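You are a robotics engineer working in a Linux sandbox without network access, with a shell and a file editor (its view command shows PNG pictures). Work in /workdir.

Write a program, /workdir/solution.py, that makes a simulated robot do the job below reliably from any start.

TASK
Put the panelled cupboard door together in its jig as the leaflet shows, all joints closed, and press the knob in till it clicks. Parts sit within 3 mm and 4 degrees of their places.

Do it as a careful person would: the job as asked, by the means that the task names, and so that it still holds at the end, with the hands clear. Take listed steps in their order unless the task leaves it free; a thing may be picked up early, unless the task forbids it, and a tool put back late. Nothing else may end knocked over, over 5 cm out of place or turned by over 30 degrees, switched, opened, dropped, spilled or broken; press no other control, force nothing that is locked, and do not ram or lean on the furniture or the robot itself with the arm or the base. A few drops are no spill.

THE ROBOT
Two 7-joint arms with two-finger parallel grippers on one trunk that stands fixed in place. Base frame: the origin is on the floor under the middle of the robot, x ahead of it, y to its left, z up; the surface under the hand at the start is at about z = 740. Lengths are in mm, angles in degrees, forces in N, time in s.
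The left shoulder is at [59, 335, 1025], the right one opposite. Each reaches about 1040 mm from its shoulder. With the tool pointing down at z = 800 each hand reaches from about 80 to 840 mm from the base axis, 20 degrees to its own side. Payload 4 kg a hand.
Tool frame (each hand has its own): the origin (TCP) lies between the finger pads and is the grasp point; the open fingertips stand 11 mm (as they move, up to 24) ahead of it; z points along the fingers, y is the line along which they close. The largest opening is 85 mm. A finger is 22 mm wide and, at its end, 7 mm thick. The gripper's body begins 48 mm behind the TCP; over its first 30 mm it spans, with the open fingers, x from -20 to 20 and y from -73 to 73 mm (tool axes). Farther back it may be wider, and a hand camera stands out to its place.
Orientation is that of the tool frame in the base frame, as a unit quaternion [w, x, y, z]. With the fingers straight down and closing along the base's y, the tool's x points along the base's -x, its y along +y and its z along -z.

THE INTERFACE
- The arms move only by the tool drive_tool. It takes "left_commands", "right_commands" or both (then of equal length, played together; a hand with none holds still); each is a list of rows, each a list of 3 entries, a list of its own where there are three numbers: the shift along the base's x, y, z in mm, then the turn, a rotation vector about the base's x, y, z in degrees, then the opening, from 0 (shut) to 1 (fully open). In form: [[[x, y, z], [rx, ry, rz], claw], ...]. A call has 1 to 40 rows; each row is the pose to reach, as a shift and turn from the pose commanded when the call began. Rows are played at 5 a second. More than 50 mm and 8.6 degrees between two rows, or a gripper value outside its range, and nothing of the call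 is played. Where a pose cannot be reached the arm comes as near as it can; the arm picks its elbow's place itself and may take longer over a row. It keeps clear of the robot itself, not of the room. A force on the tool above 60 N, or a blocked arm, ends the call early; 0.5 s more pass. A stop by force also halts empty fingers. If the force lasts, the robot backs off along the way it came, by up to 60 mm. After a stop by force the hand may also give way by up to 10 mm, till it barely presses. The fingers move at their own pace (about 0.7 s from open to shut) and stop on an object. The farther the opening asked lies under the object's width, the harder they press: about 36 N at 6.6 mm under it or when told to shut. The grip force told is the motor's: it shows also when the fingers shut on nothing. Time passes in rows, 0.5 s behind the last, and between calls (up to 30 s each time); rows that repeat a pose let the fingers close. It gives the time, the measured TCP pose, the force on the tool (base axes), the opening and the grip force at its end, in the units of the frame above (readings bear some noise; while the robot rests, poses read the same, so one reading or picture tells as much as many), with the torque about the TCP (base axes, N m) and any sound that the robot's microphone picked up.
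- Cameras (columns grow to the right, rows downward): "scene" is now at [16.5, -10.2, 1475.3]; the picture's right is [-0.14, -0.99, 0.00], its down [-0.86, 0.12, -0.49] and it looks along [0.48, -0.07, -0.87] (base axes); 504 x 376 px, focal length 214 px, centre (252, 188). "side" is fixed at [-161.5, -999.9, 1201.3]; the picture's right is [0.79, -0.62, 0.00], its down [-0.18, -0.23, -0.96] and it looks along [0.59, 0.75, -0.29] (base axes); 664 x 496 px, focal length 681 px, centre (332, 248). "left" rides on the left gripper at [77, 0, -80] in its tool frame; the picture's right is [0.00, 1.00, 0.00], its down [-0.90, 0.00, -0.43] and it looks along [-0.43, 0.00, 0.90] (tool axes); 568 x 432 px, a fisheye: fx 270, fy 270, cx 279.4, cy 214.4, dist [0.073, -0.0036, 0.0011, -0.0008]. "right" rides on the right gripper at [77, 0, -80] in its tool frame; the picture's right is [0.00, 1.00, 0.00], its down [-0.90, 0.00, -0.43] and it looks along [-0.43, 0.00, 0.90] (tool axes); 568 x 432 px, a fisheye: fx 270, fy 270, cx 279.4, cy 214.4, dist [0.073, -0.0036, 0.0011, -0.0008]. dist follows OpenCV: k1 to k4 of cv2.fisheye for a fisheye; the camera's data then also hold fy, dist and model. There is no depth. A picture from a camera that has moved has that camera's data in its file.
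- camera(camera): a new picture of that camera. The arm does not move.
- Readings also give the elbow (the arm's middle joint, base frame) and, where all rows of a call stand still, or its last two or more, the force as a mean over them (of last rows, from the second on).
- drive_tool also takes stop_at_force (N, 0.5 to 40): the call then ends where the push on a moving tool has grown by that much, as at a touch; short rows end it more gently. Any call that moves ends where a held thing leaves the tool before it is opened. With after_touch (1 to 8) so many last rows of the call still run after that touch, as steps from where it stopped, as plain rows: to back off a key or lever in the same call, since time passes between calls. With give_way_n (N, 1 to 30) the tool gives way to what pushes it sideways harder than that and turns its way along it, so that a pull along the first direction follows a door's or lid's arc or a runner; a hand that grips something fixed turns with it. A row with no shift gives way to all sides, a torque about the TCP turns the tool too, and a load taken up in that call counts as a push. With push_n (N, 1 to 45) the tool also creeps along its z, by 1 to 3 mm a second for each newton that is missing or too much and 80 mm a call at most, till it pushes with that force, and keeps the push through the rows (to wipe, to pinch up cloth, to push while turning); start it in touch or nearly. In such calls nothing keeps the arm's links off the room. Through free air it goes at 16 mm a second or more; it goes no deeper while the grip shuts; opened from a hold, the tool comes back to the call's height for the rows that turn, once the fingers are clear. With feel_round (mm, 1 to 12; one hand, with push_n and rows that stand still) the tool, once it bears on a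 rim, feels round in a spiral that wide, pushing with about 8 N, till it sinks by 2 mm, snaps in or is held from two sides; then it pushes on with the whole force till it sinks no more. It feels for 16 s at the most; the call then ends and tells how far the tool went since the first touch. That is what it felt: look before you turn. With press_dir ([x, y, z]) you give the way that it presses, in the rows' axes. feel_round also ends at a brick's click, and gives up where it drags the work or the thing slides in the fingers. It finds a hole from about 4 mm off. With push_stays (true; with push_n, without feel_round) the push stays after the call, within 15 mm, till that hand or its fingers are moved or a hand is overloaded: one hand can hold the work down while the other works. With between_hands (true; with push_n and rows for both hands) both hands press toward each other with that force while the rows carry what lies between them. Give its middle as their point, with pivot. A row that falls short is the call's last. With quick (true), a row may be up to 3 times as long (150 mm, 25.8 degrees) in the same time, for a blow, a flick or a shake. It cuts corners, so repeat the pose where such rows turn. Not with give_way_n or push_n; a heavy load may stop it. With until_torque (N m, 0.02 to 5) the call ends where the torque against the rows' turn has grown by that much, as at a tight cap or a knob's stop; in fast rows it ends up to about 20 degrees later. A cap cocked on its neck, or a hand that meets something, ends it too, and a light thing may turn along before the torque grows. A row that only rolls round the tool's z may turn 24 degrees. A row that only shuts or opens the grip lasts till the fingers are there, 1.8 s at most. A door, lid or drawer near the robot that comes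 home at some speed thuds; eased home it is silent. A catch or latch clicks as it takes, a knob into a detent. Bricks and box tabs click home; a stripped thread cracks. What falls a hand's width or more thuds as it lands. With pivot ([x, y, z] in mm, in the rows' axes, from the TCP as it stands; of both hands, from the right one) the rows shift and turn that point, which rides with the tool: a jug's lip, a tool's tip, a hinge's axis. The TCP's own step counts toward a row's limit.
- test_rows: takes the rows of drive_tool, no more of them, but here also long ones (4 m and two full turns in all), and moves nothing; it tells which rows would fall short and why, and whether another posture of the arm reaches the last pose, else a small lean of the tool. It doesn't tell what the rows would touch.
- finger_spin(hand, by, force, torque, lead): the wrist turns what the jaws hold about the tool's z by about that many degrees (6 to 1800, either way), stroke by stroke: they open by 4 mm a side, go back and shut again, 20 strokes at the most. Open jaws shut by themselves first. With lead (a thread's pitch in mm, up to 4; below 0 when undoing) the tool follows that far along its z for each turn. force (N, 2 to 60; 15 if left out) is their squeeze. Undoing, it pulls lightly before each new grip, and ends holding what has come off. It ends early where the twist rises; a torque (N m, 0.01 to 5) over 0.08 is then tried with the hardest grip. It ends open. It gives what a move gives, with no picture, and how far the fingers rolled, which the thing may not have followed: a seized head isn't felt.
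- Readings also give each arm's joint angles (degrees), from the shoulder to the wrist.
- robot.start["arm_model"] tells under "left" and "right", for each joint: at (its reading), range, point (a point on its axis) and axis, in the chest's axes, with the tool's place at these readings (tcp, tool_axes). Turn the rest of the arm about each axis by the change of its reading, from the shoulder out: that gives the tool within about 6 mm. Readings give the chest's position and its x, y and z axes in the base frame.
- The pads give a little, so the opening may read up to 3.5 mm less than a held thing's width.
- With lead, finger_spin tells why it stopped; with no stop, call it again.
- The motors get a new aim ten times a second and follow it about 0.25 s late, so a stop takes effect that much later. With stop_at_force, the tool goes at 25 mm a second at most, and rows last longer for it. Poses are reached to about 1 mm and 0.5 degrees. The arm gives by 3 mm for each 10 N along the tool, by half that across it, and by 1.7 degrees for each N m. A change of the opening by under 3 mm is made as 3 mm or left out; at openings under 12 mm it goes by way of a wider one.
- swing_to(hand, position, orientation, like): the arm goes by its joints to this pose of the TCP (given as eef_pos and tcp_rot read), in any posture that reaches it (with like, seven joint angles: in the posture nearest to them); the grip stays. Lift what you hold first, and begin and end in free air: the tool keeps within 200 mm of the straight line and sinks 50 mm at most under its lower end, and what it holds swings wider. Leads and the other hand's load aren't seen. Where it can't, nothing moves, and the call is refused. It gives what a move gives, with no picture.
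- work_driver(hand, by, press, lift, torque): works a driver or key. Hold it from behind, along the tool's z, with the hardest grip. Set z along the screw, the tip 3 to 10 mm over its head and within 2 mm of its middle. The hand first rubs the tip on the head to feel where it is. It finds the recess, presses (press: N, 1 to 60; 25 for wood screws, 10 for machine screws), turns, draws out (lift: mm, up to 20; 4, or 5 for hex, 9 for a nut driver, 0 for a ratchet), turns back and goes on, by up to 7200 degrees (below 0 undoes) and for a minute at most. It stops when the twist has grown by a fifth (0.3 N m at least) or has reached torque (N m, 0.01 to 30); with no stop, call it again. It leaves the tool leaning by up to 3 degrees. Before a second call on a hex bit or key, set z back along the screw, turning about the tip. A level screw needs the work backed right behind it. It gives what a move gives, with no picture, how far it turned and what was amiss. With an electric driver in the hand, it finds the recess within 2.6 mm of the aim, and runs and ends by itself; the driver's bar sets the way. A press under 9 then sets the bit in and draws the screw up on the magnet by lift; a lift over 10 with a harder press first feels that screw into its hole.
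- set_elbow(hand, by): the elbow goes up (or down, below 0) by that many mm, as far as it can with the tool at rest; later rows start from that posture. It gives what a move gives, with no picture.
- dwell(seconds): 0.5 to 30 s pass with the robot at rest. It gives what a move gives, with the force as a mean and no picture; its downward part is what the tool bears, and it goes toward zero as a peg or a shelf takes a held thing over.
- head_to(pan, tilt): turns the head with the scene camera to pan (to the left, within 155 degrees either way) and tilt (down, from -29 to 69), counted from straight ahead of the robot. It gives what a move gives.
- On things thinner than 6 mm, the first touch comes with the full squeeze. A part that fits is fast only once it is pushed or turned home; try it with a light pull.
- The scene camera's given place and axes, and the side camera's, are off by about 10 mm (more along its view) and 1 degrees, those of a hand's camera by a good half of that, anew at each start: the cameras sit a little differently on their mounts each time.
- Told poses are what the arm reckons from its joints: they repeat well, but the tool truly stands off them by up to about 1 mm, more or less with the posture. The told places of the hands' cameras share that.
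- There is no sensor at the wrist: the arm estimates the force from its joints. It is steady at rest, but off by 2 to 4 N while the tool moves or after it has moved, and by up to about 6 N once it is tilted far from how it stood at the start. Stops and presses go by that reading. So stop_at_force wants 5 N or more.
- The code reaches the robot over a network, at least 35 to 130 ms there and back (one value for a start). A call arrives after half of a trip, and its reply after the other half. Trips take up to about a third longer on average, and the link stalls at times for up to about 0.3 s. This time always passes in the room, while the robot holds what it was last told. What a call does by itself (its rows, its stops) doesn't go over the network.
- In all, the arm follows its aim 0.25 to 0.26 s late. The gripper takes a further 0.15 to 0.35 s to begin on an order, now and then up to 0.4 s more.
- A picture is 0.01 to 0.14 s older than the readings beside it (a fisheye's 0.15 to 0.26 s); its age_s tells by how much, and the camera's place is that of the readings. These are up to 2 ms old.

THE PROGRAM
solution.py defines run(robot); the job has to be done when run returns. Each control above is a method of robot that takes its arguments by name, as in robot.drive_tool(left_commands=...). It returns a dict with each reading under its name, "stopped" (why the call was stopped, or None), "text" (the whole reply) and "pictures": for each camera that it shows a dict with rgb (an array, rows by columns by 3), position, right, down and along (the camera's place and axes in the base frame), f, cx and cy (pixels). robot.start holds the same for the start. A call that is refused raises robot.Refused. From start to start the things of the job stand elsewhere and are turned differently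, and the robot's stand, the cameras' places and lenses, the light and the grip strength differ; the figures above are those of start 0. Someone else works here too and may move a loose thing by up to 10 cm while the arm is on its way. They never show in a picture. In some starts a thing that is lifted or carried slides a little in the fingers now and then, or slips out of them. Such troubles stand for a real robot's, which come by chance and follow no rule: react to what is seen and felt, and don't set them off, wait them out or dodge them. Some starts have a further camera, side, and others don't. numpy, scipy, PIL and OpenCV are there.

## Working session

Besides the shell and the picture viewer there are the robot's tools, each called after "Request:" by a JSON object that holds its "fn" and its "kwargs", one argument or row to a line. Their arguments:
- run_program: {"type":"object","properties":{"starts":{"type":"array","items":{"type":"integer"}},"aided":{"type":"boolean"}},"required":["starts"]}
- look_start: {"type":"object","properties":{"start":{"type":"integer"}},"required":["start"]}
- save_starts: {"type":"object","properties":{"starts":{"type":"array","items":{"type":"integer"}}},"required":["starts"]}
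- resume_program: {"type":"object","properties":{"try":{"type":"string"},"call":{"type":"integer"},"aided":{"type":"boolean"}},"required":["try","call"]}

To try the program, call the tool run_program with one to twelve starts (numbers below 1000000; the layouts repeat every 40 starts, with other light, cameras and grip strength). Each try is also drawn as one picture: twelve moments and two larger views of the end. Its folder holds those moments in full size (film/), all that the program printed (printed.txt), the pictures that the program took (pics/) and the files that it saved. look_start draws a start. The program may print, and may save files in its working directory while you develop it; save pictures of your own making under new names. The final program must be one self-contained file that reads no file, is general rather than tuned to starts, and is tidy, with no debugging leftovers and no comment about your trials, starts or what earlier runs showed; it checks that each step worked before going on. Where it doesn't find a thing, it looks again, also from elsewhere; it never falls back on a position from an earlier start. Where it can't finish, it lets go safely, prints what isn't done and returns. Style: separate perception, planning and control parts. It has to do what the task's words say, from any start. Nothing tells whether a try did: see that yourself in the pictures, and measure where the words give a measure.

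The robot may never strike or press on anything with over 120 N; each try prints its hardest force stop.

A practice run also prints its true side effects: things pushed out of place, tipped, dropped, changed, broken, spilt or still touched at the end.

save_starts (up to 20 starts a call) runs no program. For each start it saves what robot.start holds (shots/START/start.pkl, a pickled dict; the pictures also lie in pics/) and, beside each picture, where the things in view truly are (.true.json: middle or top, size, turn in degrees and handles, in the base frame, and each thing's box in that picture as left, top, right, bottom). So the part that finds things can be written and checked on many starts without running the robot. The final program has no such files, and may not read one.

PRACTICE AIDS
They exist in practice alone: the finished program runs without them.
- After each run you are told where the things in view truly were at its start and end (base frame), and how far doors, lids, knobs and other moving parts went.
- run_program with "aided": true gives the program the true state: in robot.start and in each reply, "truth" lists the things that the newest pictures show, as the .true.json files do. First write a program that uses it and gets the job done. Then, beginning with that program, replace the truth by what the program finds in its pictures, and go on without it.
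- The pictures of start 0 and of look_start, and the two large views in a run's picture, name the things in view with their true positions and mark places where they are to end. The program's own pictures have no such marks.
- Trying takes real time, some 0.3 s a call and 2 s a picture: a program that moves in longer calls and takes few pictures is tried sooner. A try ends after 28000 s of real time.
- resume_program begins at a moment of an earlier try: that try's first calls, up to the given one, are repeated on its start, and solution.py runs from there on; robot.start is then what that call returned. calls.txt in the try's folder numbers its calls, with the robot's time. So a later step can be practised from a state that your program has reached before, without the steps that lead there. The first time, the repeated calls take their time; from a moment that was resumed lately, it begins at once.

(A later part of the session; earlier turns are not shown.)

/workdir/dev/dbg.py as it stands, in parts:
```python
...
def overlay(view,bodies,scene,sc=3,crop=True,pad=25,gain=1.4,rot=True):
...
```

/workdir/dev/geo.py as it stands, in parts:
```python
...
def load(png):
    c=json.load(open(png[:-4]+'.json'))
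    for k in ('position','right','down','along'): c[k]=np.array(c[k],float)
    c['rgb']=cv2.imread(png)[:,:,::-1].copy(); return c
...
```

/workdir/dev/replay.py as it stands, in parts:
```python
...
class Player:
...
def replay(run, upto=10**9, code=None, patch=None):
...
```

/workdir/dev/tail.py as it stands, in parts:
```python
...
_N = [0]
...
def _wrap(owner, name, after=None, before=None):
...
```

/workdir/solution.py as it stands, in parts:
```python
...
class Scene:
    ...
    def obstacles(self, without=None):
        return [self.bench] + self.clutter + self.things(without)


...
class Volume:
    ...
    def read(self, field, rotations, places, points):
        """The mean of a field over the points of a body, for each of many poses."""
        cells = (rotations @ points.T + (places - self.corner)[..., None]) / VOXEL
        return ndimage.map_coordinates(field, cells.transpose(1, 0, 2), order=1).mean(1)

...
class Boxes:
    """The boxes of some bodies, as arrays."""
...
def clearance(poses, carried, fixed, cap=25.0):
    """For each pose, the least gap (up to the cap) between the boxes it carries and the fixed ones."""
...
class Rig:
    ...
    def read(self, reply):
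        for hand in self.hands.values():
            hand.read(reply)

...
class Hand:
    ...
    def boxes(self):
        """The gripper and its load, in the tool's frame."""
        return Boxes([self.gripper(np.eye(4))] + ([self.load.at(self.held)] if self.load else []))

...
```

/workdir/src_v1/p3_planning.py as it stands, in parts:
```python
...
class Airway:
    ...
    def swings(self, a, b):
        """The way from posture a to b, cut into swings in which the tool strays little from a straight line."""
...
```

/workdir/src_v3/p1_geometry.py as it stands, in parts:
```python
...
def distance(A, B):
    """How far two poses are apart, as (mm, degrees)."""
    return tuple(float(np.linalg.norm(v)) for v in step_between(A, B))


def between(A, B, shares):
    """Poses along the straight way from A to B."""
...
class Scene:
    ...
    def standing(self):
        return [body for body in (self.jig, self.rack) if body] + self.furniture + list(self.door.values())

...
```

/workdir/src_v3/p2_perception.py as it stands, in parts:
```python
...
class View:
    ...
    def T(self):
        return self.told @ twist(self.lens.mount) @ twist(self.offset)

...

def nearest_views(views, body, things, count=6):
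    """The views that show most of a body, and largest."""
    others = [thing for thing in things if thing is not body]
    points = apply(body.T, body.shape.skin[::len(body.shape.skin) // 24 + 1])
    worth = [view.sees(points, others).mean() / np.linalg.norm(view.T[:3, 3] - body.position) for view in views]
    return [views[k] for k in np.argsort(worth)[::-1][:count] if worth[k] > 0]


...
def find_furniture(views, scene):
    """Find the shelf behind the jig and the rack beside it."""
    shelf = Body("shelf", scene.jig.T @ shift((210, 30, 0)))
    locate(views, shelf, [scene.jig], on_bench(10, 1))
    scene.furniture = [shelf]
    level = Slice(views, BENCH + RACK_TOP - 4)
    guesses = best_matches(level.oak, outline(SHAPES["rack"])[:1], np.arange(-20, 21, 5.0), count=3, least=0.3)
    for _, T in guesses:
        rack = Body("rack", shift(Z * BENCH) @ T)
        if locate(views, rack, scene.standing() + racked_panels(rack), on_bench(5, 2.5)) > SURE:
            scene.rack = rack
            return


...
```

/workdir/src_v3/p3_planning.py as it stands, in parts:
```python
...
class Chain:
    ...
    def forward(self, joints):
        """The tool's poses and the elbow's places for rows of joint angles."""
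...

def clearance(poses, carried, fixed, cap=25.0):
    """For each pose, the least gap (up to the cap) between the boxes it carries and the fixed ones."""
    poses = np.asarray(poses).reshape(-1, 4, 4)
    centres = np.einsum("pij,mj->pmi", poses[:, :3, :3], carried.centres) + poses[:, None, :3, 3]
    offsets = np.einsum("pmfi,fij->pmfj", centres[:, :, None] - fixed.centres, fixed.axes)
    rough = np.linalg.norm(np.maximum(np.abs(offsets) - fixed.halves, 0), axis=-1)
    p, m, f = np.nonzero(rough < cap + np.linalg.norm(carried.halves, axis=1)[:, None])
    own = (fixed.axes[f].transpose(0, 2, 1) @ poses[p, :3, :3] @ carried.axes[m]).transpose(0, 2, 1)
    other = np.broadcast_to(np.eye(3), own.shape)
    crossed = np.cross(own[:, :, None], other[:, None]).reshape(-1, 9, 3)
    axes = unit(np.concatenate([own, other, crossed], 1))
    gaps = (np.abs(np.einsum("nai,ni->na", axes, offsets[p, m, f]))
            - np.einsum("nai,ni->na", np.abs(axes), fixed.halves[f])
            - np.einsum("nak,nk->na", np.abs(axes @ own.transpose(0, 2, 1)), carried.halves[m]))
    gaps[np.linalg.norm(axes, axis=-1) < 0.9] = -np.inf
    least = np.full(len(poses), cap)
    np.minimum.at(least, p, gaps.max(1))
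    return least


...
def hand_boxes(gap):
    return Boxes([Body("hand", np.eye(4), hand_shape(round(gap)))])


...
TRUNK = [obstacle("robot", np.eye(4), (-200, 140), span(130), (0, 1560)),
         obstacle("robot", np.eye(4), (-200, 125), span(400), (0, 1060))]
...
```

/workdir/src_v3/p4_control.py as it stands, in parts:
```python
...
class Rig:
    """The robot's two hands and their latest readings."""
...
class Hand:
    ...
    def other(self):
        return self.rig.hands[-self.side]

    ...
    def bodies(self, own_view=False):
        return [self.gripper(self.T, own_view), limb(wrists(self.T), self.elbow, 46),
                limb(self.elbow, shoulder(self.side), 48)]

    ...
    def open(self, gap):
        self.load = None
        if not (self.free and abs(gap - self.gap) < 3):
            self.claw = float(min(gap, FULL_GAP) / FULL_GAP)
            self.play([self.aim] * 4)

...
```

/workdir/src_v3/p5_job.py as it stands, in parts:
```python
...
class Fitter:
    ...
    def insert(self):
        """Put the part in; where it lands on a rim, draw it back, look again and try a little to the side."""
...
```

View /tmp/o.png

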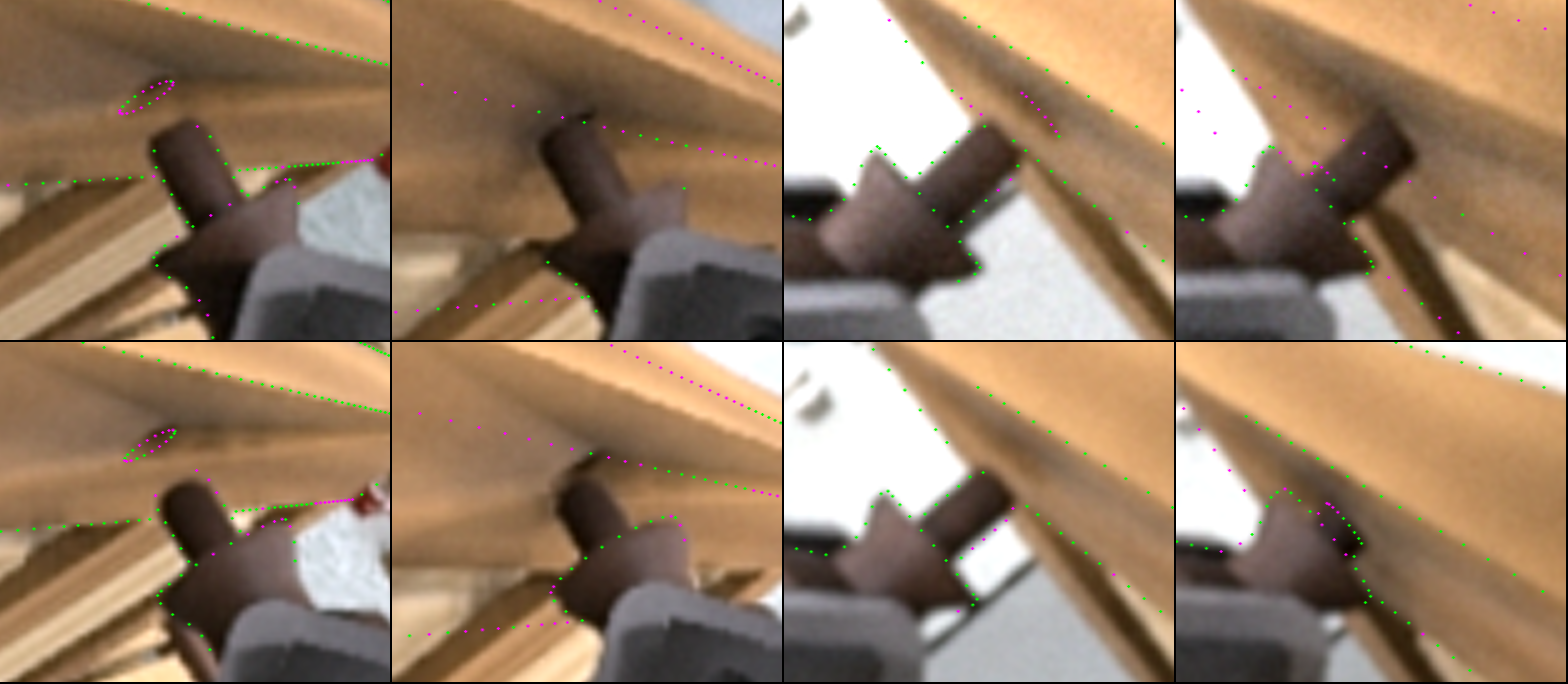

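```bash
cd /workdir; grep -v "no way\|  post\|clutter\|  feel\|  load\|  short\|  shut\|looks_home\|taken\|snap" runs/021_start48/log.txt | cut -c1-170 | awk '/stock/{ if (!/rail/) next} 1' | head -64
```

```text
[ 66] calibrate 0.92 13 [667.6   59.75 740.  ] [ 0.   -0.    0.08] [array([ 0.15,  0.39,  3.17,  0.39,  0.25, -0.23]), array([-5.75, -4.8 , -6.95,  0.16, -0.23, -0.1 ])]
[ 78]   likeliest knob [597.31 -82.04 753.97]
[ 78]   groove -0.04
[ 78]   groove 1.51
[ 82]   groove 1.58
[ 86]   groove -0.00
[ 91]   groove -0.03
[ 99]   groove 0.00
[ 99]   stock end rail [504.53  48.86 750.  ] [0.23 0.97 0.  ] [-0.97  0.23  0.  ]
[ 99]   stock middle rail [ 533.13 -222.49  750.  ] [0.96 0.27 0.  ] [-0.27  0.96 -0.  ]
[ 99]   stock end rail [815.11  88.43 750.  ] [ 0.09 -1.    0.  ] [ 1.    0.09 -0.  ]
[ 99] INSTALL bottom stile 2.4
[ 99] TAKE plain stile [639.68 386.04 750.  ] 1 cost 0.5 toolz [ 0.34 -0.07 -0.94] w 36 open 52 
[106]   place [-1.25  0.19  0.  ] [ 0.    0.   -0.05] match 1.00 119
[110] HANDOVER [517.6   0.  910. ] [-0.5  -0.87  0.  ] [-36.55   0.    17.99] [ 4.59 12.62  0.  ]
[149] CLOSED bottom stile
[149] TAKE knob [597.31 -82.04 753.97] -1 cost 1.7 toolz [ 0.29  0.16 -0.94] w 29 open 45 rough
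[156]   place [ 0.32  0.5  -0.03] [-0.08 -0.18  0.1 ] match 0.99 74
[160] LAY knob [ 477.6  -120.25  754.  ] [-0.49  0.84 -0.24]
[170]   place [ 0.25 -0.07 -0.02] [-0.09  0.05 -1.22] match 1.00 87
[170] INSTALL right rail 0.2
[170] TAKE end rail [504.53  48.86 750.  ] 1 cost 0.0 toolz [-0.16 -0.69 -0.71] w 36 open 52 
[175] TROUBLE the end rail is not where it should be (last fit 0.23 132)
[206]   groove 1.17
[206]   stock middle rail [ 533.13 -222.49  750.  ] [0.96 0.27 0.  ] [-0.27  0.96 -0.  ]
[206]   stock end rail [815.11  88.43 750.  ] [ 0.09 -1.    0.  ] [ 1.    0.09 -0.  ]
[206]   stock end rail [449.57  13.03 750.  ] [0.29 0.96 0.  ] [-0.96  0.29 -0.  ]
[206] INSTALL right rail 0.2
[206] TAKE end rail [449.57  13.03 750.  ] 1 cost 0.0 toolz [-0.21 -0.68 -0.71] w 36 open 52 
[212]   place [-1.17 -0.89 -0.  ] [ 0.   -0.   -0.11] match 0.99 132
[241] CLOSED right rail
[241] INSTALL middle rail 0.3
[241] TAKE middle rail [ 533.13 -222.49  750.  ] -1 cost 0.1 toolz [ 0.48  0.14 -0.87] w 36 open 52 
[249]   place [-1.49  1.07 -0.  ] [ 0.   -0.    0.14] match 1.00 133
[283] CLOSED middle rail
[283] TAKE end rail [815.11  88.43 750.  ] 1 cost 1.7 toolz [ 0.16 -0.7  -0.7 ] w 37 open 53 rough
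[295]   place [-0.95 -2.34  0.  ] [ 0.   -0.   -0.19] match 0.95 138
[299] LAY end rail [477.6   29.75 750.  ] [-0.87 -0.5   0.  ]
[304]   STOPPED: stopped in row 1 (left hand): the held thing left the tool; the commanded pose is now the measured one
[304] TROUBLE the left hand did not get through (stopped in row 1 (left hand): the held thing left the tool; the commanded pose is now the measured one) (last fit 0.95 13
[304] LAY end rail [477.6   29.75 750.  ] [-0.87 -0.5   0.  ]
[305]   STOPPED: stopped (left hand): the held thing left the tool; the commanded pose is now the measured one
[305] TROUBLE the end rail slipped out of the left hand (last fit 0.95 138)
[364] STRAY panel [ 663.06 -215.1 ] (array([ 662.47, -214.47,  807.81]), array([ 0., -1., -0.]))
[370]   groove -0.01
[370]   stock end rail [795.86  77.4  750.  ] [-0.24 -0.97  0.  ] [ 0.97 -0.24  0.  ]
[370] TAKE end rail [795.86  77.4  750.  ] -1 cost 0.0 toolz [ 0.17  0.69 -0.71] w 36 open 52 
[383]   place [-0.68  1.11 -0.  ] [-0.    0.   -0.22] match 1.00 142
[387]   STOPPED: stopped in row 2 (right hand): the held thing left the tool; the commanded pose is now the measured one
[387] TROUBLE the right hand did not get through (stopped in row 2 (right hand): the held thing left the tool; the commanded pose is now the measured one) (last fit 1.00 
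[387] LAY end rail [527.6   29.75 750.  ] [-0. -1.  0.]
[389] TROUBLE the end rail slipped out of the right hand (last fit 1.00 142)
[448] STRAY panel [ 662.47 -214.47] (array([ 662.47, -214.75,  808.02]), array([ 0., -1., -0.]))
[454]   groove 0.00
[454]   stock end rail [793.04  78.09 750.  ] [-0.25 -0.97  0.  ] [ 0.97 -0.25  0.  ]
[454] TAKE end rail [793.04  78.09 750.  ] -1 cost 0.1 toolz [ 0.18  0.68 -0.71] w 36 open 52 
[470]   place [-0.81  1.03 -0.  ] [-0.    0.   -0.19] match 1.00 148
[474] LAY end rail [502.6   29.75 750.  ] [ 0.5  -0.87  0.  ]
[488]   place [-0.05 -0.89 -0.  ] [-0.   -0.   -0.27] match 1.00 144
[488] INSTALL left rail 0.0
[488] TAKE end rail [502.55  28.86 750.  ] 1 cost 0.0 toolz [ 0.35 -0.61 -0.71] w 36 open 52 
[497]   place [ 0.31 -1.1  -0.  ] [0.   0.   0.26] match 1.00 132
[503]   swing off left [  -4.   35.  -35.  114.  -72.  -34. -116.] [ -5.  34. -28. 125. -13. -18. -32.]
[530] CLOSED left rail
```

```bash
cd /workdir; cat > /tmp/a.py <<'E'
import sys; sys.path.insert(0,'dev')
from replay import *
G=replay('021_start48',100,patch='''
IM=[]
def _gs(r,s,v,b,side,t):
    print(_N[0],b.kind,b.position,side*b.T[:3,1],r)
    if _N[0]>78: IM.append(overlay(v[0],[b],t,sc=2,pad=60))
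_wrap(_G,'groove_sign',_gs)
''')
G['sheet']('/tmp/o.png',G['IM'])
E
python /tmp/a.py;  grep -v "no way\|  post\|clutter\|looks_home\|taken\|snap\|stock" runs/021_start48/log.txt | awk '/INSTALL left panel/{f=1} f' | grep -A9 -B5 "fell short" | cut -c1-200 | head -50
```

```text
78 stile [639.33 385.43 750.  ] [-0.19 -0.98 -0.  ] 0
78 stile [639.33 385.43 750.  ] [0.19 0.98 0.  ] 0
78 stile [586.13 278.84 750.  ] [-0.06 -1.   -0.  ] -1
78 stile [586.13 278.84 750.  ] [0.06 1.   0.  ] 0
78 rail [504.38  48.62 750.  ] [-0.97  0.23  0.  ] 0
78 rail [504.38  48.62 750.  ] [ 0.97 -0.23 -0.  ] 0
78 rail [ 533.13 -222.49  750.  ] [-0.27  0.96 -0.  ] 1
78 rail [ 533.13 -222.49  750.  ] [ 0.27 -0.96  0.  ] 0
78 rail [815.04  88.06 750.  ] [-1.   -0.09  0.  ] 0
78 rail [815.04  88.06 750.  ] [ 1.    0.09 -0.  ] 0
82 rail [504.51  48.81 750.  ] [-0.97  0.23  0.  ] 1
86 rail [815.11  88.43 750.  ] [-1.   -0.09  0.  ] -1
91 stile [639.68 386.04 750.  ] [-0.19 -0.98 -0.  ] -1
99 rail [504.53  48.86 750.  ] [ 0.97 -0.23 -0.  ] -1
[896]   short 114.77
[897]   feel right (18,) True went [-1.5  4.4 -4.7] left [   0.97   -7.91 -119.07] F [-0.4 -0.2  0.9]
[897]   short 110.07
[897]   short 110.07
[902]   load 2 moved(tool) [ 1.51 -0.13 -0.03] [ 0.   -4.16 -0.03] match 0.86 0.87 188 err [0.24 0.23 0.26] cam [0.1, 0.8] rest [0.93, 0.94, 0.99, 0.62, 0.96, 0.37]
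[903] TROUBLE the right hand did not get through (it fell short) (last fit 0.86 188)
[903] LAY panel [ 663.21 -215.66  808.5 ] [ 0. -1.  0.]
[905] TROUBLE the right hand did not get through (it fell short) (last fit 0.86 188)
[905] LAY panel [ 733.21 -215.52  808.5 ] [ 0. -1.  0.]
[910]   feel right (6,) False went [ -0.4   0.1 -30.7] left [ 0.68 -0.21 -0.06] F [-1.3 -0.4 -0.8]
[914]   place [0. 0. 0.] [0. 0. 0.] match 0.69 146
[945] INSTALL left panel 1.4
[945] TAKE panel [ 733.21 -215.52  808.5 ] -1 cost 0.5 toolz [-0.    0.59 -0.81] w 14 open 30 
[950]   place [0. 0. 0.] [0. 0. 0.] match 0.57 120
[952]   feel right (10.0,) False went [ -0.3  -0.1 -49.7] left [ 0.21 -0.3   0.  ] F [-0.3 -1.1  0.9]
[953]   shut right 14.0 14.1 [-0.2 -1.1  1.3]
[955]   STOPPED: stopped (right hand): the held thing left the tool; the commanded pose is now the measured one
[955]   SOUND thud
[955] TROUBLE the panel slipped out of the right hand (last fit 0.57 120)
[955]   short 113.50
[960] TROUBLE the right hand did not get through (it fell short) (last fit 0.57 120)
[961] cpu 96 clock [1407.8] pics 198
```

View /tmp/o.png

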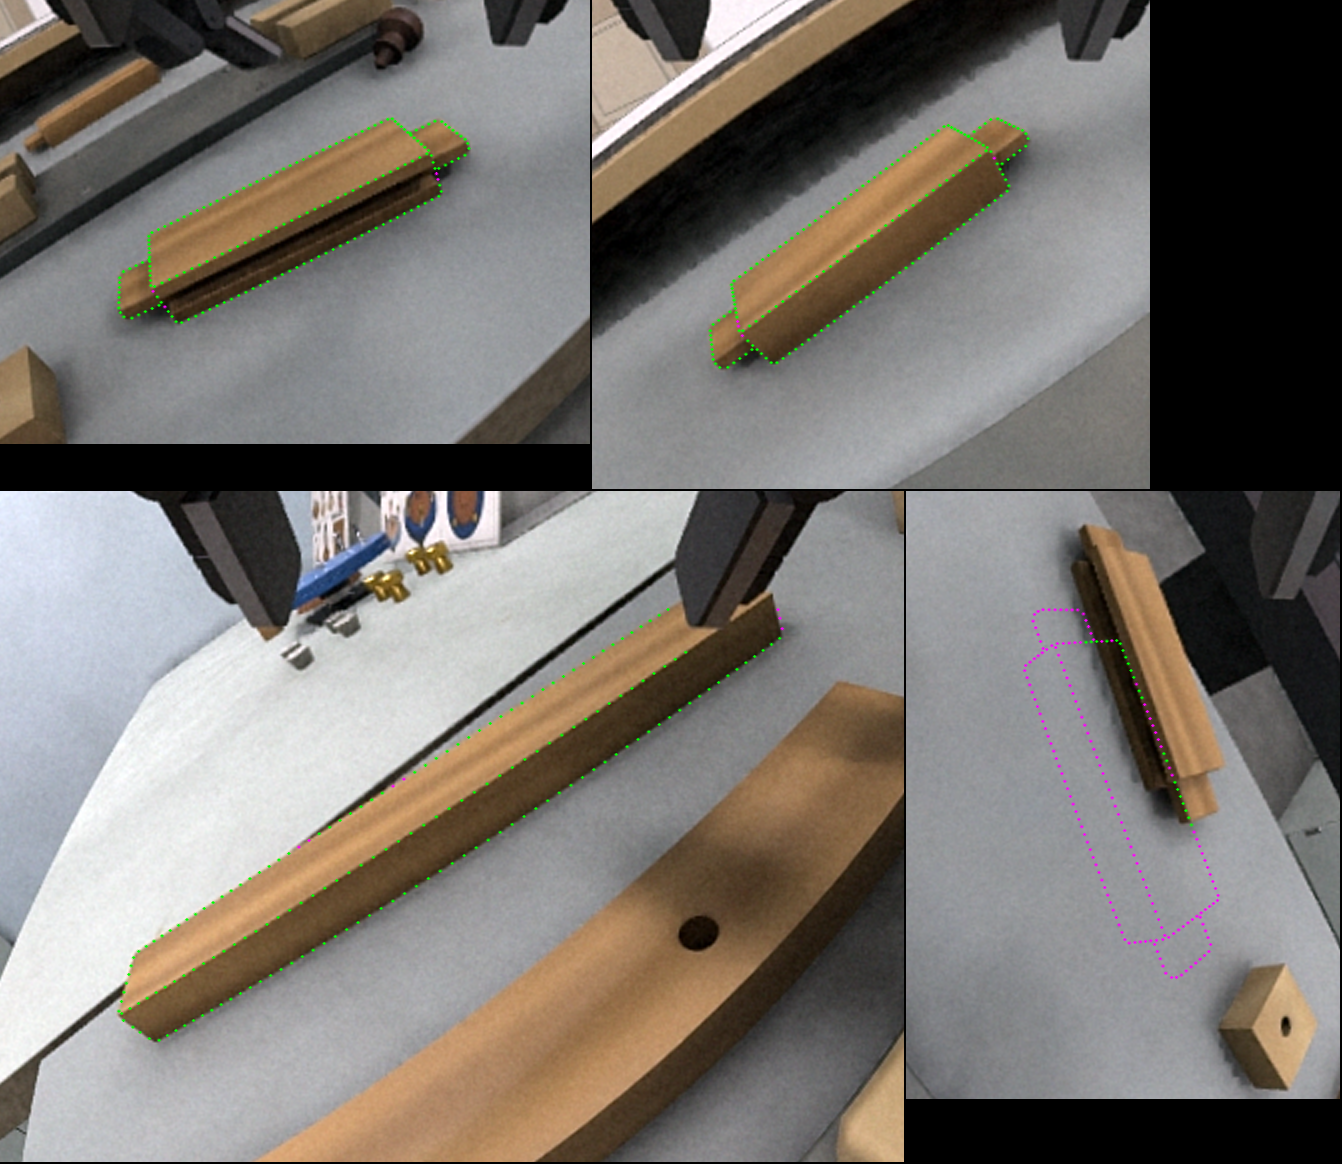

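```bash
cd /workdir; cat > /tmp/t2.py <<'E'
import pickle,sys,numpy as np
np.set_printoptions(precision=1,suppress=True,linewidth=200)
run=sys.argv[1]; start,tape=pickle.load(open(f'/workdir/runs/{run}/tape.pkl','rb'))
for n in eval(sys.argv[2]):
    nm,k,r=tape[n-1]
    if isinstance(r,tuple): print(n,nm,r); continue
    h=[h for h in('left','right') if h+'_commands' in k or k.get('hand')==h or k.get('camera')==h]
    if not h: print(n,nm); continue
    h=h[0]
    if nm=='test_rows': print(n,nm,r['text'][:100]); continue
    s=f"{np.array(k['position'])} like {np.array(k['like']).round()}" if nm=='swing_to' else f"{len(k[h+'_commands'])}x {np.array(k[h+'_commands'][-1][0])}" if nm=='drive_tool' else ''
    print(n,nm[:5],h[0],s,'->',np.array(r[h+'_eef_pos']),'q',np.array(r[h+'_joint angles']).round(),'F',np.array(r[h+'_contact_force']).round(),'gap',r[h+'_finger_gap'],(r.get('stopped') or '')[:60],r.get('heard') or '')
E
python /tmp/t2.py 021_start48 "[902,903,904,905,954,955,956,957,958,959,960,961]"; grep -n "fell short\|passed its limit" runs/021_start{60,51,50}/log.txt | grep TROUBLE | cut -c1-120
```

```text
runs/021_start60/log.txt:337:[921] TROUBLE the right hand did not get through (it fell short) (last fit 0.46 151)
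runs/021_start51/log.txt:271:[664] TROUBLE the left hand did not get through (stopped (left hand): the force on the tool
runs/021_start50/log.txt:251:[845] TROUBLE the right hand did not get through (stopped (right hand): the force on the toTraceback (most recent call last):
  File "/tmp/t2.py", line 12, in <module>
    print(n,nm[:5],h[0],s,'->',np.array(r[h+'_eef_pos']),'q',np.array(r[h+'_joint angles']).round(),'F',np.array(r[h+'_contact_force']).round(),'gap',r[h+'_finger_gap'],(r.get('stopped') or '')[:60],r.get('heard') or '')
                                        ~^^^^^^^^^^^^^^
KeyError: 'left_eef_pos'
```

```bash
cd /workdir; sed -i "s/    if nm=='test_rows'/    if nm=='camera': print(n,nm,h); continue\n    if nm=='test_rows'/" /tmp/t2.py; python /tmp/t2.py 021_start48 "[903,904,905,954,955,956,957,958,959,960,961]"; echo; python /tmp/t2.py 021_start60 "range(916,924)"; echo;  python /tmp/t2.py 021_start51 "range(660,666)"; sed -n 264,271p runs/021_start51/log.txt | cut -c1-150; echo;  python /tmp/t2.py 021_start50 "range(842,847)"; grep -v "no way\|  post\|clutter\|looks_home\|taken\|snap" runs/021_start50/log.txt | awk '/INSTALL right panel|INSTALL left panel/{f=1} f' | awk '/stock/{ if (!/panel/) next} 1' | cut -c1-150 | head -30
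```

```text
903 drive r 1x [ 0.1 -1.  -1.2] -> [ 667.1  129.9 1019.9] q [  8.  56. -34.  50. -20.  57.  76.] F [-0. -1. -2.] gap 14.1  
904 test_rows every row is in reach
905 drive r 2x [ -0.1 -39.   31.3] -> [ 666.8   91.  1050.7] q [  4.  53. -35.  50. -21.  61.  77.] F [ 0. -1. -2.] gap 14.1  
954 drive r 2x [-0.  0. 50.] -> [ 733.  -217.4  896.5] q [-13.  64. -23.  41. -16.  79.  96.] F [-2. -1. -1.] gap 14.1  
955 swing r [ 667.7  123.5 1063.4] like [ 21.  60. -21.  18. -13.  85.  59.] -> [720.   -7.1 993.9] q [  8.  61. -22.  28. -15.  83.  74.] F [-3.  5.  1.] gap 0.0 stopped (right hand): the held thing left the tool; the comm thud
956 drive r 4x [0. 0. 0.] -> [719.9  -6.1 995.4] q [  8.  61. -22.  28. -15.  83.  74.] F [ 0. -1. -0.] gap 20.1  
957 swing l [ 400.  480. 1050.] like [-73.  16. -64.  96.  15.  77. 141.] -> [ 399.7  480.2 1050.1] q [-71.  18. -62.  94.  16.  77. 142.] F [ 1. -0. -0.] gap 84.7  
958 drive r 4x [0. 0. 0.] -> [720.1  -6.2 995.4] q [  8.  61. -22.  27. -15.  83.  74.] F [ 0.  0. -0.] gap 85.1  
959 test_rows every row is in reach
960 drive r 1x [ 0.  0. 25.] -> [ 724.1  -16.3 1016.2] q [  8.  62. -21.  21. -14.  88.  73.] F [ 1.  0. -0.] gap 85.1  
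961 swing r [ 400. -480. 1050.] like [-73.  16. -64.  96.  15.  77. 141.] -> [ 399.5 -480.1 1050.2] q [-71.  18. -62.  94.  16.  77. 142.] F [ 0. -0.  2.] gap 85.1  

916 drive r 1x [  9.2  18.5 -14. ] -> [ 854.8 -282.5  822.7] q [-16.  79.  -2.  32. 121. -69.  19.] F [ 1. -0. -1.] gap 85.3  
917 dwell
918 camera right
919 test_rows every row is in reach
920 drive r 1x [ -9.2 -18.5  14. ] -> [ 845.9 -301.2  836.5] q [-17.  76.  -2.  35. 121. -70.  20.] F [ 0.  0. -2.] gap 85.3  
921 swing r [1043.9 -452.  1020.2] like [-17.  73. -12.  36.  67. -21.  32.] -> [1040.7 -432.  1027.8] q [-17.  72. -15.  38.  65. -21.  38.] F [-25.  16.  -1.] gap 84.1  
922 swing r [ 796.  -638.3 1066.4] like [-45.  44. -40.  67.  40.  28.  89.] -> [ 795.7 -638.3 1066.3] q [-45.  44. -40.  67.  41.  29.  88.] F [ 1. -2. -3.] gap 85.3  
923 swing r [ 400. -480. 1050.] like [-73.  16. -64.  96.  15.  77. 141.] -> [ 400.2 -480.1 1050.3] q [-71.  19. -63.  94.  17.  78. 140.] F [0. 0. 0.] gap 85.3  

660 camera right
661 camera left
662 drive l 4x [0. 0. 0.] -> [534.7 188.4 991.4] q [-45.  24. -49. 125.  98. -22.  42.] F [0. 0. 1.] gap 45.3  
663 swing_to ('refused', 'it found no way there; nothing moved')
664 swing l [505.1 242.4 828.9] like [-23.  40. -47. 112.  48.  36. -89.] -> [554.3 203.  893.9] q [-28.  36. -53. 112.  47.  26. -76.] F [0. 0. 0.] gap 55.2 stopped (left hand): the force on the tool passed its limit  
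665 test_rows every row is in reach
[661]   snap 661
[661] INSTALL knob 0.0
[661] TAKE knob [379.68  29.33 753.96] 1 cost 0.0 toolz [-0.2  -0.47 -0.86] w 29 open 45 
[663] REFUSED swing_to it found no way there; nothing moved
[663] TROUBLE swing_to was refused: it found no way there; nothing moved (last fit 0.84 308)
[663]   swing off left [-18.  35. -32. 116.  23.  16. -25.] [-45.  24. -49. 125.  98. -22.  42.]
[664]   STOPPED: stopped (left hand): the force on the tool passed its limit at 60 N (the readings are from after the stop); the commanded pose is now
[664] TROUBLE the left hand did not get through (stopped (left hand): the force on the tool passed its limit at 60 N (the readings are from after the 

842 dwell
843 camera right
844 swing r [ 714.7 -428.5  846.2] like [-37.  51. -28.  84. -14.  28.  48.] -> [ 715.4 -429.1  846.8] q [-37.  51. -28.  84. -14.  28.  48.] F [ 2. -2.  2.] gap 85.2  
845 swing r [ 619.4 -390.3  872.3] like [-37.  37. -34. 126.  -9. -24.  38.] -> [ 636.4 -393.8  866.6] q [-37.  40. -33. 119. -11. -16.  39.] F [ 2. -2.  3.] gap 85.2 stopped (right hand): the force on the tool passed its limit 
846 swing l [ 400.  480. 1050.] like [-73.  16. -64.  96.  15.  77. 141.] -> [ 399.6  479.7 1049.8] q [-70.  18. -61.  94.  16.  77. 142.] F [-1. -1. -2.] gap 85.2  
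[292] INSTALL right panel 0.0
[292] TAKE panel [ 614.1 -364.7  808.5] -1 cost 0.0 toolz [ 0. -0. -1.] w 14 open 30 
[300]   place [0. 0. 0.] [0. 0. 0.] match 0.39 136
[302]   feel right (10.0,) False went [ -0.1   0.1 -50.1] left [-0.3  -0.    0.28] F [-0.3 -0.5  0.7]
[303]   shut right 14.0 13.9 [-0.9  0.2  2.2]
[305]   STOPPED: stopped (right hand): the held thing left the tool; the commanded pose is now the measured one
[305] TROUBLE the panel slipped out of the right hand (last fit 0.39 136)
[305]   short 65.20
[370] STRAY panel [ 637.65 -348.76] None
[421]   stock panel [ 683.85 -364.08  808.51] [ 0.01 -1.    0.  ] [-0.03 -0.    1.  ]
[421] INSTALL right panel 0.0
[421] TAKE panel [ 683.85 -364.08  808.51] -1 cost 0.0 toolz [ 0.03  0.   -1.  ] w 14 open 30 
[428]   place [0. 0. 0.] [0. 0. 0.] match 0.28 187
[430]   feel right (10.0,) True went [ -0.7   0.5 -32.8] left [  2.49  -0.18 -17.14] F [-2.6  0.2  0.9]
[431]   feel right (10.0,) True went [-0.3  0.  -1.9] left [  2.79  -0.18 -15.24] F [-3.4 -0.2  2.3]
[432] TROUBLE the fingers met something at the panel (last fit 0.28 187)
[494] STRAY panel [ 683.85 -364.08] None
[541]   stock panel [ 685.18 -363.81  808.51] [ 0. -1. -0.] [0.03 0.   1.  ]
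[541] INSTALL right panel 0.0
[541] TAKE panel [ 685.18 -363.81  808.51] -1 cost 0.0 toolz [-0.03 -0.   -1.  ] w 14 open 30 
[547]   place [0. 0. 0.] [0. 0. 0.] match 0.68 136
[549]   feel right (10.0,) True went [ -0.6  -0.3 -29.7] left [ -0.79   0.39 -20.23] F [-2.3 -0.3  2.4]
[550]   feel right (10.0,) True went [0.  0.2 0. ] left [ -0.79   0.19 -20.23] F [-2.5 -0.7  2.5]
[551] TROUBLE the fingers met something at the panel (last fit 0.68 136)
[613] STRAY panel [ 685.18 -363.81] None
[659]   stock panel [ 685.3  -363.73  808.5 ] [ 0. -1. -0.] [0.02 0.   1.  ]
[659] INSTALL right panel 0.0
[659] TAKE panel [ 685.3  -363.73  808.5 ] -1 cost 0.0 toolz [-0.02 -0.   -1.  ] w 14 open 30 
[665]   place [0. 0. 0.] [0. 0. 0.] match 0.64 135
[667]   feel right (10.0,) True went [ -1.6  -0.5 -30.1] left [  0.6    0.57 -19.43] F [-3.1  0.6  2.2]
```

```bash
cd /workdir; cat > /tmp/a.py <<'E'
import sys; sys.path.insert(0,'dev')
from replay import *
IMS=[]
for run,upto,ys in (('021_start41',54,(0,0)),('021_start50',340,(-35,0))):
  G=replay(run,upto,patch='''
SV=[]
_wrap(Scout,'find_parts',before=lambda me,v: SV.append(list(v)))
''')
  J=G['J']; V=G['SV'][-1]; P=G['racked_panels'](J.scene.rack)
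  for p,y in zip(P,ys): p.T=G['shift']((0,y,0))@p.T
  th=J.scene.standing()+P
  for v in G['nearest_views'](V,P[0],th,4): IMS.append(G['overlay'](v,P,th,sc=2,pad=14,gain=1.2))
G['sheet']('/tmp/o.png',IMS)
E
python /tmp/a.py
```

```text
Looking again, since the panel slipped out of the right hand.
```

View /tmp/o.png

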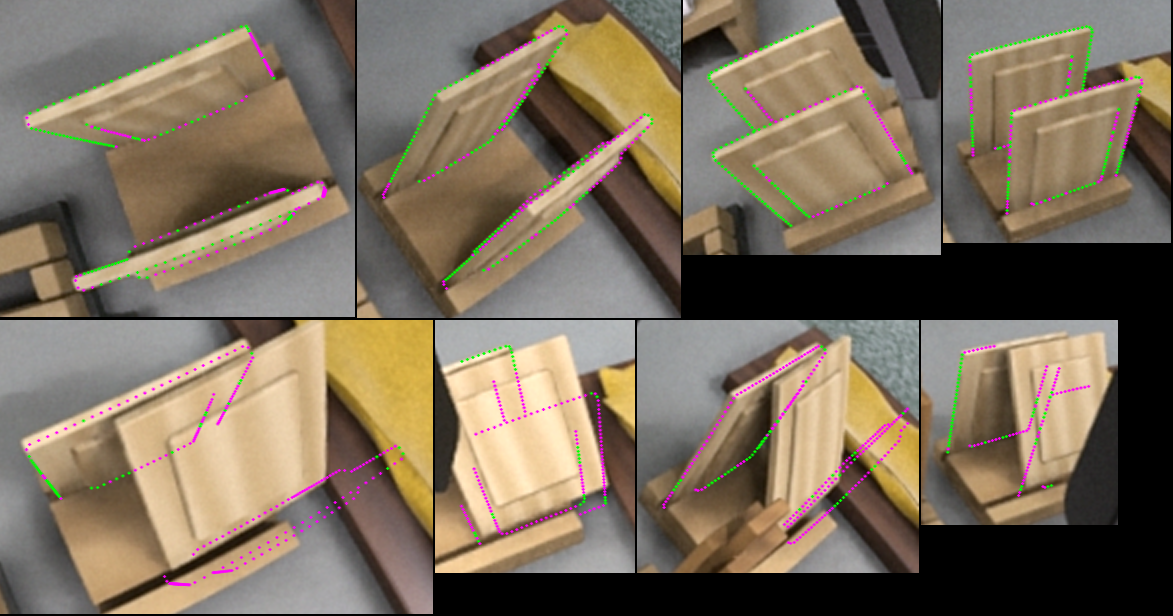

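```bash
cd /workdir; cat > /tmp/a.py <<'E'
import sys; sys.path.insert(0,'dev')
from replay import *
G=replay('021_start51',664,patch='''
SV=[]
_wrap(Pilot,'fly',before=lambda me,h,a,st,g,*x: SV.append((_N[0],h.joints.copy(),a,[s.copy() for s in st])))
''')
np=G['np']; J=G['J']; h=J.rig.hands[1]
for n,q,a,st in G['SV'][-6:]: print(n,q.round(),[s.round().tolist() for s in st])
n,q,a,st=G['SV'][-1]
Q=np.linspace(q,np.array([-23,40,-47,112,48,36,-89.]),14); T,e=h.chain.forward(Q)
for t,c,qq in zip(T,G['clearance'](T,a.carried,a.fixed),Q): print(t[:3,3],t[:3,2],round(c,1),qq.round())
r=G['TAPE'][663][2]; print(r['text'][:600]); print(G['TAPE'][662][1])
E
python /tmp/a.py | cut -c1-260
```

```text
Looking again, since the left hand did not get through (it fell short).Traceback (most recent call last):
  File "sol", line 2631, in work
  File "sol", line 2667, in advance
  File "sol", line 2785, in new
  File "sol", line 2719, in install
  File "sol", line 2785, in new
  File "sol", line 2375, in take
  File "sol", line 2369, in reach_for
  File "sol", line 2112, in reach
  File "sol", line 2785, in new
  File "sol", line 2091, in try_travel
  File "sol", line 2785, in new
  File "sol", line 2104, in fly
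  File "sol", line 2785, in new
  File "sol", line 2010, in swing
  File "sol", line 1990, in check_arrival
sol.Trouble: the left hand did not get through (it fell short)

During handling of the above exception, another exception occurred:

Traceback (most recent call last):
  File "/tmp/a.py", line 3, in <module>
    G=replay('021_start51',664,patch='''
  File "/workdir/dev/replay.py", line 25, in replay
    try: J.work()
         ~~~~~~^^
  File "sol", line 2638, in work
  File "sol", line 2785, in new
  File "sol", line 2208, in take_stock
  File "sol", line 2175, in tour
  File "sol", line 2136, in park
  File "sol", line 2785, in new
  File "sol", line 2085, in try_travel
  File "sol", line 1968, in reaches
  File "sol", line 1893, in call
  File "sol", line 2769, in f
  File "/workdir/dev/replay.py", line 11, in f
    if nm != name: raise RuntimeError(f'tape diverged at {s.n}: {nm} vs {name}')
                   ^^^^^^^^^^^^^^^^^^^^^^^^^^^^^^^^^^^^^^^^^^^^^^^^^^^^^^^^^^^^^
RuntimeError: tape diverged at 101: swing_to vs test_rows
```

```bash
cd /workdir; cat >> dev/replay.py <<'E'
def at_snap(run, call, code='/workdir/solution.py', patch=None):
    """Namespace with J restored from a snapshot (no robot behind it)."""
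    os.environ['REPLAY'] = '1'
    G = {'__name__': 'sol'}
    exec(compile(open(code).read(), 'sol', 'exec'), G)
    exec('\n'.join(l for l in open('/workdir/dev/dbg.py').read().split('\n') if not l.startswith('for _f in')), G)
    if patch: exec(patch, G)
    start, tape = pickle.load(open(f'/workdir/runs/{run}/tape.pkl', 'rb')); st, snaps = pickle.load(open(f'/workdir/runs/{run}/snaps.pkl', 'rb'))
    real = [i for i, t in enumerate(tape) if not isinstance(t[2], tuple)]
    J = G['Joiner'](Player(st, tape, 0)); G['_restore'](J.rig, J.scene, snaps[call]); k = real[call-1]
    J.rig.read(next(t[2] for t in tape[k::-1] if isinstance(t[2], dict) and 'left_eef_pos' in t[2]))
    G['J'], G['TAPE'], G['K'] = J, tape, k+1
    return G
E
cat > /tmp/a.py <<'E'
import sys; sys.path.insert(0,'dev')
from replay import *
G=at_snap('021_start51',661); globals().update({k:v for k,v in G.items() if k[:2]!='__'})
h=J.rig.hands[1]; h.gap=45
Q=np.linspace(np.array(TAPE[661][2]['left_joint angles']),np.array(TAPE[663][1]['like']),14); T,e=h.chain.forward(Q)
for t,c,qq in zip(T,clearance(T,h.boxes(),Boxes(J.scene.obstacles())),Q): print(t[:3,3],t[:3,2],round(c,1),qq.round())
print(TAPE[663][2]['text'][:700]); print(TAPE[662][1])
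E
python /tmp/a.py | cut -c1-400; grep -c REFUSED runs/021*/log.txt | paste -sd' '; grep -h REFUSED runs/021*/log.txt | cut -c7-90 | sort | uniq -c
```

```text
[534.54 188.59 991.5 ] [ 0.53 -0.59 -0.6 ] 25.0 [-45.  24. -49. 125.  98. -22.  42.]
[550.59 196.28 984.14] [ 0.56 -0.55 -0.62] 25.0 [-44.  26. -49. 124.  94. -17.  32.]
[563.86 204.12 975.16] [ 0.58 -0.5  -0.64] 25.0 [-42.  27. -48. 123.  90. -13.  22.]
[574.2  211.84 964.63] [ 0.59 -0.46 -0.66] 25.0 [-40.  28. -48. 122.  86.  -9.  12.]
[581.49 219.21 952.68] [ 0.59 -0.41 -0.69] 25.0 [-38.  29. -48. 121.  82.  -4.   2.]
[585.61 226.01 939.51] [ 0.58 -0.36 -0.73] 25.0 [-37.  30. -48. 120.  78.   0.  -8.]
[586.51 232.04 925.36] [ 0.56 -0.32 -0.76] 25.0 [-35.  32. -48. 119.  75.   5. -18.]
[584.14 237.11 910.56] [ 0.53 -0.28 -0.8 ] 25.0 [-33.  33. -48. 118.  71.   9. -28.]
[578.53 241.1  895.43] [ 0.5  -0.24 -0.84] 25.0 [-31.  34. -47. 117.  67.  14. -38.]
[569.71 243.9  880.37] [ 0.45 -0.2  -0.87] 24.6 [-30.  35. -47. 116.  63.  18. -48.]
[557.78 245.44 865.77] [ 0.39 -0.17 -0.91] 25.0 [-28.  36. -47. 115.  59.  22. -59.]
[542.9  245.7  852.05] [ 0.32 -0.13 -0.94] 25.0 [-26.  38. -47. 114.  55.  27. -69.]
[525.27 244.68 839.61] [ 0.25 -0.11 -0.96] 25.0 [-24.  39. -47. 113.  52.  31. -79.]
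[505.13 242.43 828.86] [ 0.17 -0.08 -0.98] 25.0 [-23.  40. -47. 112.  48.  36. -89.]
clock: 1107.1
left_eef_pos: [554.3, 203.0, 893.9]
left_tcp_rot: [0.159, 0.953, 0.207, 0.153]
left_contact_force: [0.3, 0.5, 0.1]
left_torque: [-0.17, -0.1, -0.06]
left_finger_gap: 55.2
left_finger_force: 0.3
left_joint angles: [-28.2, 35.9, -52.6, 111.8, 46.7, 26.0, -76.2]
left_elbow: [270.0, 452.0, 1368.8]
right_eef_pos: [568.5, -15.8, 971.5]
right_tcp_rot: [0.124, -0.695, 0.697, 0.123]
right_contact_force: [1.1, 0.5, 0.0]
right_torque: [0.02, 0.08, 0.14]
right_finger_gap: 29.7
right_finger_force: 0.0
right_joint angles: [40.0, 39.0, 33.5, 72.8, 138.0, -72.8, 89.1]
right_elbow: [269.2, -163.0, 1350.1]
chest position: [-0.0, -0.3, 1024.8]
chest axes: [[1.0, 0.0, 0.0002], [0.0, 1.0, 0.0002], 
{'hand': 'left', 'position': [531.9057967969239, 222.3356917813972, 837.7018945486384], 'orientation': [0.11610540893686176, 0.9819267020887529, -0.01969570966548661, 0.1481606046204], 'like': [-17.69192937606431, 34.88986686985533, -32.09119533054965, 115.57958760583685, 22.64620561561025, 16.231573741658412, -25.117170115131103]}
runs/021_start41/log.txt:0 runs/021_start48/log.txt:1 runs/021_start50/log.txt:0 runs/021_start51/log.txt:1 runs/021_start54/log.txt:3 runs/021_start55/log.txt:0 runs/021_start56/log.txt:2 runs/021_start57/log.txt:0 runs/021_start58/log.txt:0 runs/021_start59/log.txt:0 runs/021_start60/log.txt:2 runs/021_start61/log.txt:1
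     10 REFUSED swing_to it found no way there; nothing moved
```

```bash
cd /workdir; cat > /tmp/a.py <<'E'
import sys,glob; sys.path.insert(0,'dev')
from replay import *
G=at_snap('021_start51',661); globals().update({k:v for k,v in G.items() if k[:2]!='__'})
R=[]
for f in sorted(glob.glob('runs/02[01]_*/tape.pkl')):
    start,tape=pickle.load(open(f,'rb')); rig=Rig(Player(start,tape,0)); last=start
    for n,(nm,k,r) in enumerate(tape):
        if nm=='swing_to':
            h=rig.hands[1 if k['hand']=='left' else -1]; q0=h.joints; ref=isinstance(r,tuple)
            q1=np.array(k['like']) if ref or r['stopped'] else np.array(r[h.name+'_joint angles'])
            T,e=h.chain.forward(np.linspace(q0,q1,21)); P=T[:,:3,3]
            c=clearance(T,hand_boxes(h.gap),Boxes(h.other.bodies()),200).min(); ct=clearance(T,hand_boxes(h.gap),Boxes(TRUNK),200).min()
            ang=max(distance(a,b)[1] for a,b in zip(T,between(T[0],T[-1],np.linspace(0,1,21))))
            R.append(dict(id=f[5:17]+str(n+1),ref=ref,stop=not ref and bool(r['stopped']),dt=0 if ref else r['clock']-last['clock'],q0=q0,q1=q1,len=np.linalg.norm(np.diff(P,axis=0),axis=1).sum(),bulge=np.linalg.norm(P-np.linspace(P[0],P[-1],21),axis=1).max(),sink=P[[0,-1],2].min()-P[:,2].min(),other=c,trunk=ct,ang=ang,gap=h.gap,off=np.abs(q1-k['like']).max(),text='' if ref else r['text'][-160:]))
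        if isinstance(r,dict) and 'left_eef_pos' in r: rig.read(r); last=r
        elif isinstance(r,dict) and 'clock' in r: last=r
pickle.dump(R,open('/tmp/swings.pkl','wb'))
print(len(R))
for x in R:
    if x['ref'] or x['stop'] and x['gap']>40: print(x['id'],x['ref'],x['q0'].round().astype(int),x['q1'].round().astype(int),*['%s %d'%(k,x[k]) for k in('bulge','sink','other','trunk','ang','gap')])
print(R[5]['text'])
E
python /tmp/a.py | cut -c1-200
```

```text
2992
020_start42/375 True [  9  39 -12 119  71 -26 -28] [ -13   28  -43  122  -72  -34 -116] bulge 109 sink 0 other 200 trunk 173 ang 178 gap 36
020_start42/377 True [ -2  34 -28 120  -1 -30 -71] [ -13   28  -43  122  -72  -34 -116] bulge 31 sink 0 other 200 trunk 173 ang 2 gap 36
020_start42/455 True [ 10  35 -28 124  66  25 -88] [ 35  46 -32 114 117  60   4] bulge 50 sink 0 other 200 trunk 78 ang 10 gap 36
020_start44/284 True [-27  50 -53 122 112  32 -89] [  3  44 -38 115 120  45  22] bulge 16 sink 0 other 200 trunk 195 ang 4 gap 35
020_start47/372 True [  8  52 -18  35  15  84 -30] [  23   51  -23   25    8   99 -125] bulge 11 sink 0 other 200 trunk 200 ang 3 gap 14
020_start49/384 True [  9  47 -25  55  31  72 -24] [  23   52  -22   24    8   99 -125] bulge 13 sink 0 other 200 trunk 200 ang 5 gap 14
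021_start41/93 False [  39   57   15   93   52   67 -158] [ 13  45  -8  94  41  66 -71] bulge 15 sink 8 other 200 trunk 200 ang 6 gap 85
021_start48/503 True [ -5  34 -28 125 -13 -18 -32] [  -4   35  -35  114  -72  -34 -116] bulge 27 sink 0 other 200 trunk 183 ang 2 gap 36
021_start50/845 False [-37  51 -28  84 -14  28  48] [-37  37 -34 126  -9 -24  38] bulge 15 sink 1 other 200 trunk 198 ang 1 gap 85
021_start51/454 False [  9  15 -16 114 121 -22  80] [-32  16 -40 105  68  28 111] bulge 90 sink 0 other 200 trunk 195 ang 9 gap 85
021_start51/663 True [-45  24 -49 125  98 -22  42] [-18  35 -32 116  23  16 -25] bulge 64 sink 0 other 130 trunk 199 ang 3 gap 45
021_start51/664 False [-45  24 -49 125  98 -22  42] [-23  40 -47 112  48  36 -89] bulge 69 sink 0 other 130 trunk 199 ang 11 gap 45
021_start54/341 True [  10   38  -34  120  100   27 -107] [ 11  40 -32 118 127  55  39] bulge 18 sink 0 other 66 trunk 150 ang 12 gap 36
021_start54/501 True [  2  70 -21  35  20  78  -8] [-18  47 -29  79  77  49  71] bulge 43 sink 0 other 123 trunk 200 ang 8 gap 36
021_start54/552 True [  0  70 -20  34  19  78   0] [ -2  51 -28  71  72  54  66] bulge 36 sink 0 other 200 trunk 200 ang 5 gap 35
021_start56/91 True [-16  38 -12  92 -49  21 -99] [  -3   40  -27   89 -117  -48  -47] bulge 102 sink 0 other 128 trunk 200 ang 17 gap 85
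021_start56/243 True [  1  42 -35 115 102  29 -55] [ 26  48 -27  93 110  53  55] bulge 20 sink 0 other 200 trunk 200 ang 7 gap 35
021_start57/100 False [  2  48 -22  98 -94 -72  20] [-43  29 -48  97 -28  17  92] bulge 116 sink 0 other 200 trunk 200 ang 18 gap 85
021_start60/450 True [ 37  34  14 119 104 -36 128] [ 28  33 -13 119  15 -38 -10] bulge 50 sink 0 other 200 trunk 144 ang 178 gap 28
021_start60/453 True [ 27  33 -14 118  15 -38  -9] [  20   31  -40  118  -74  -41 -148] bulge 51 sink 0 other 200 trunk 96 ang 179 gap 28
021_start61/398 True [-22  39 -30 108  90 -39  69] [ 25  57  27  20 137 -99  70] bulge 73 sink 0 other 25 trunk 200 ang 15 gap 19
_elbow: [94.0, -452.9, 1425.8]
chest position: [-0.0, 0.2, 1024.8]
chest axes: [[1.0, 0.0, 0.0], [0.0, 1.0, 0.0], [0.0, 0.0, 1.0]]
head pan, tilt: [-21.6, 53.0]
```

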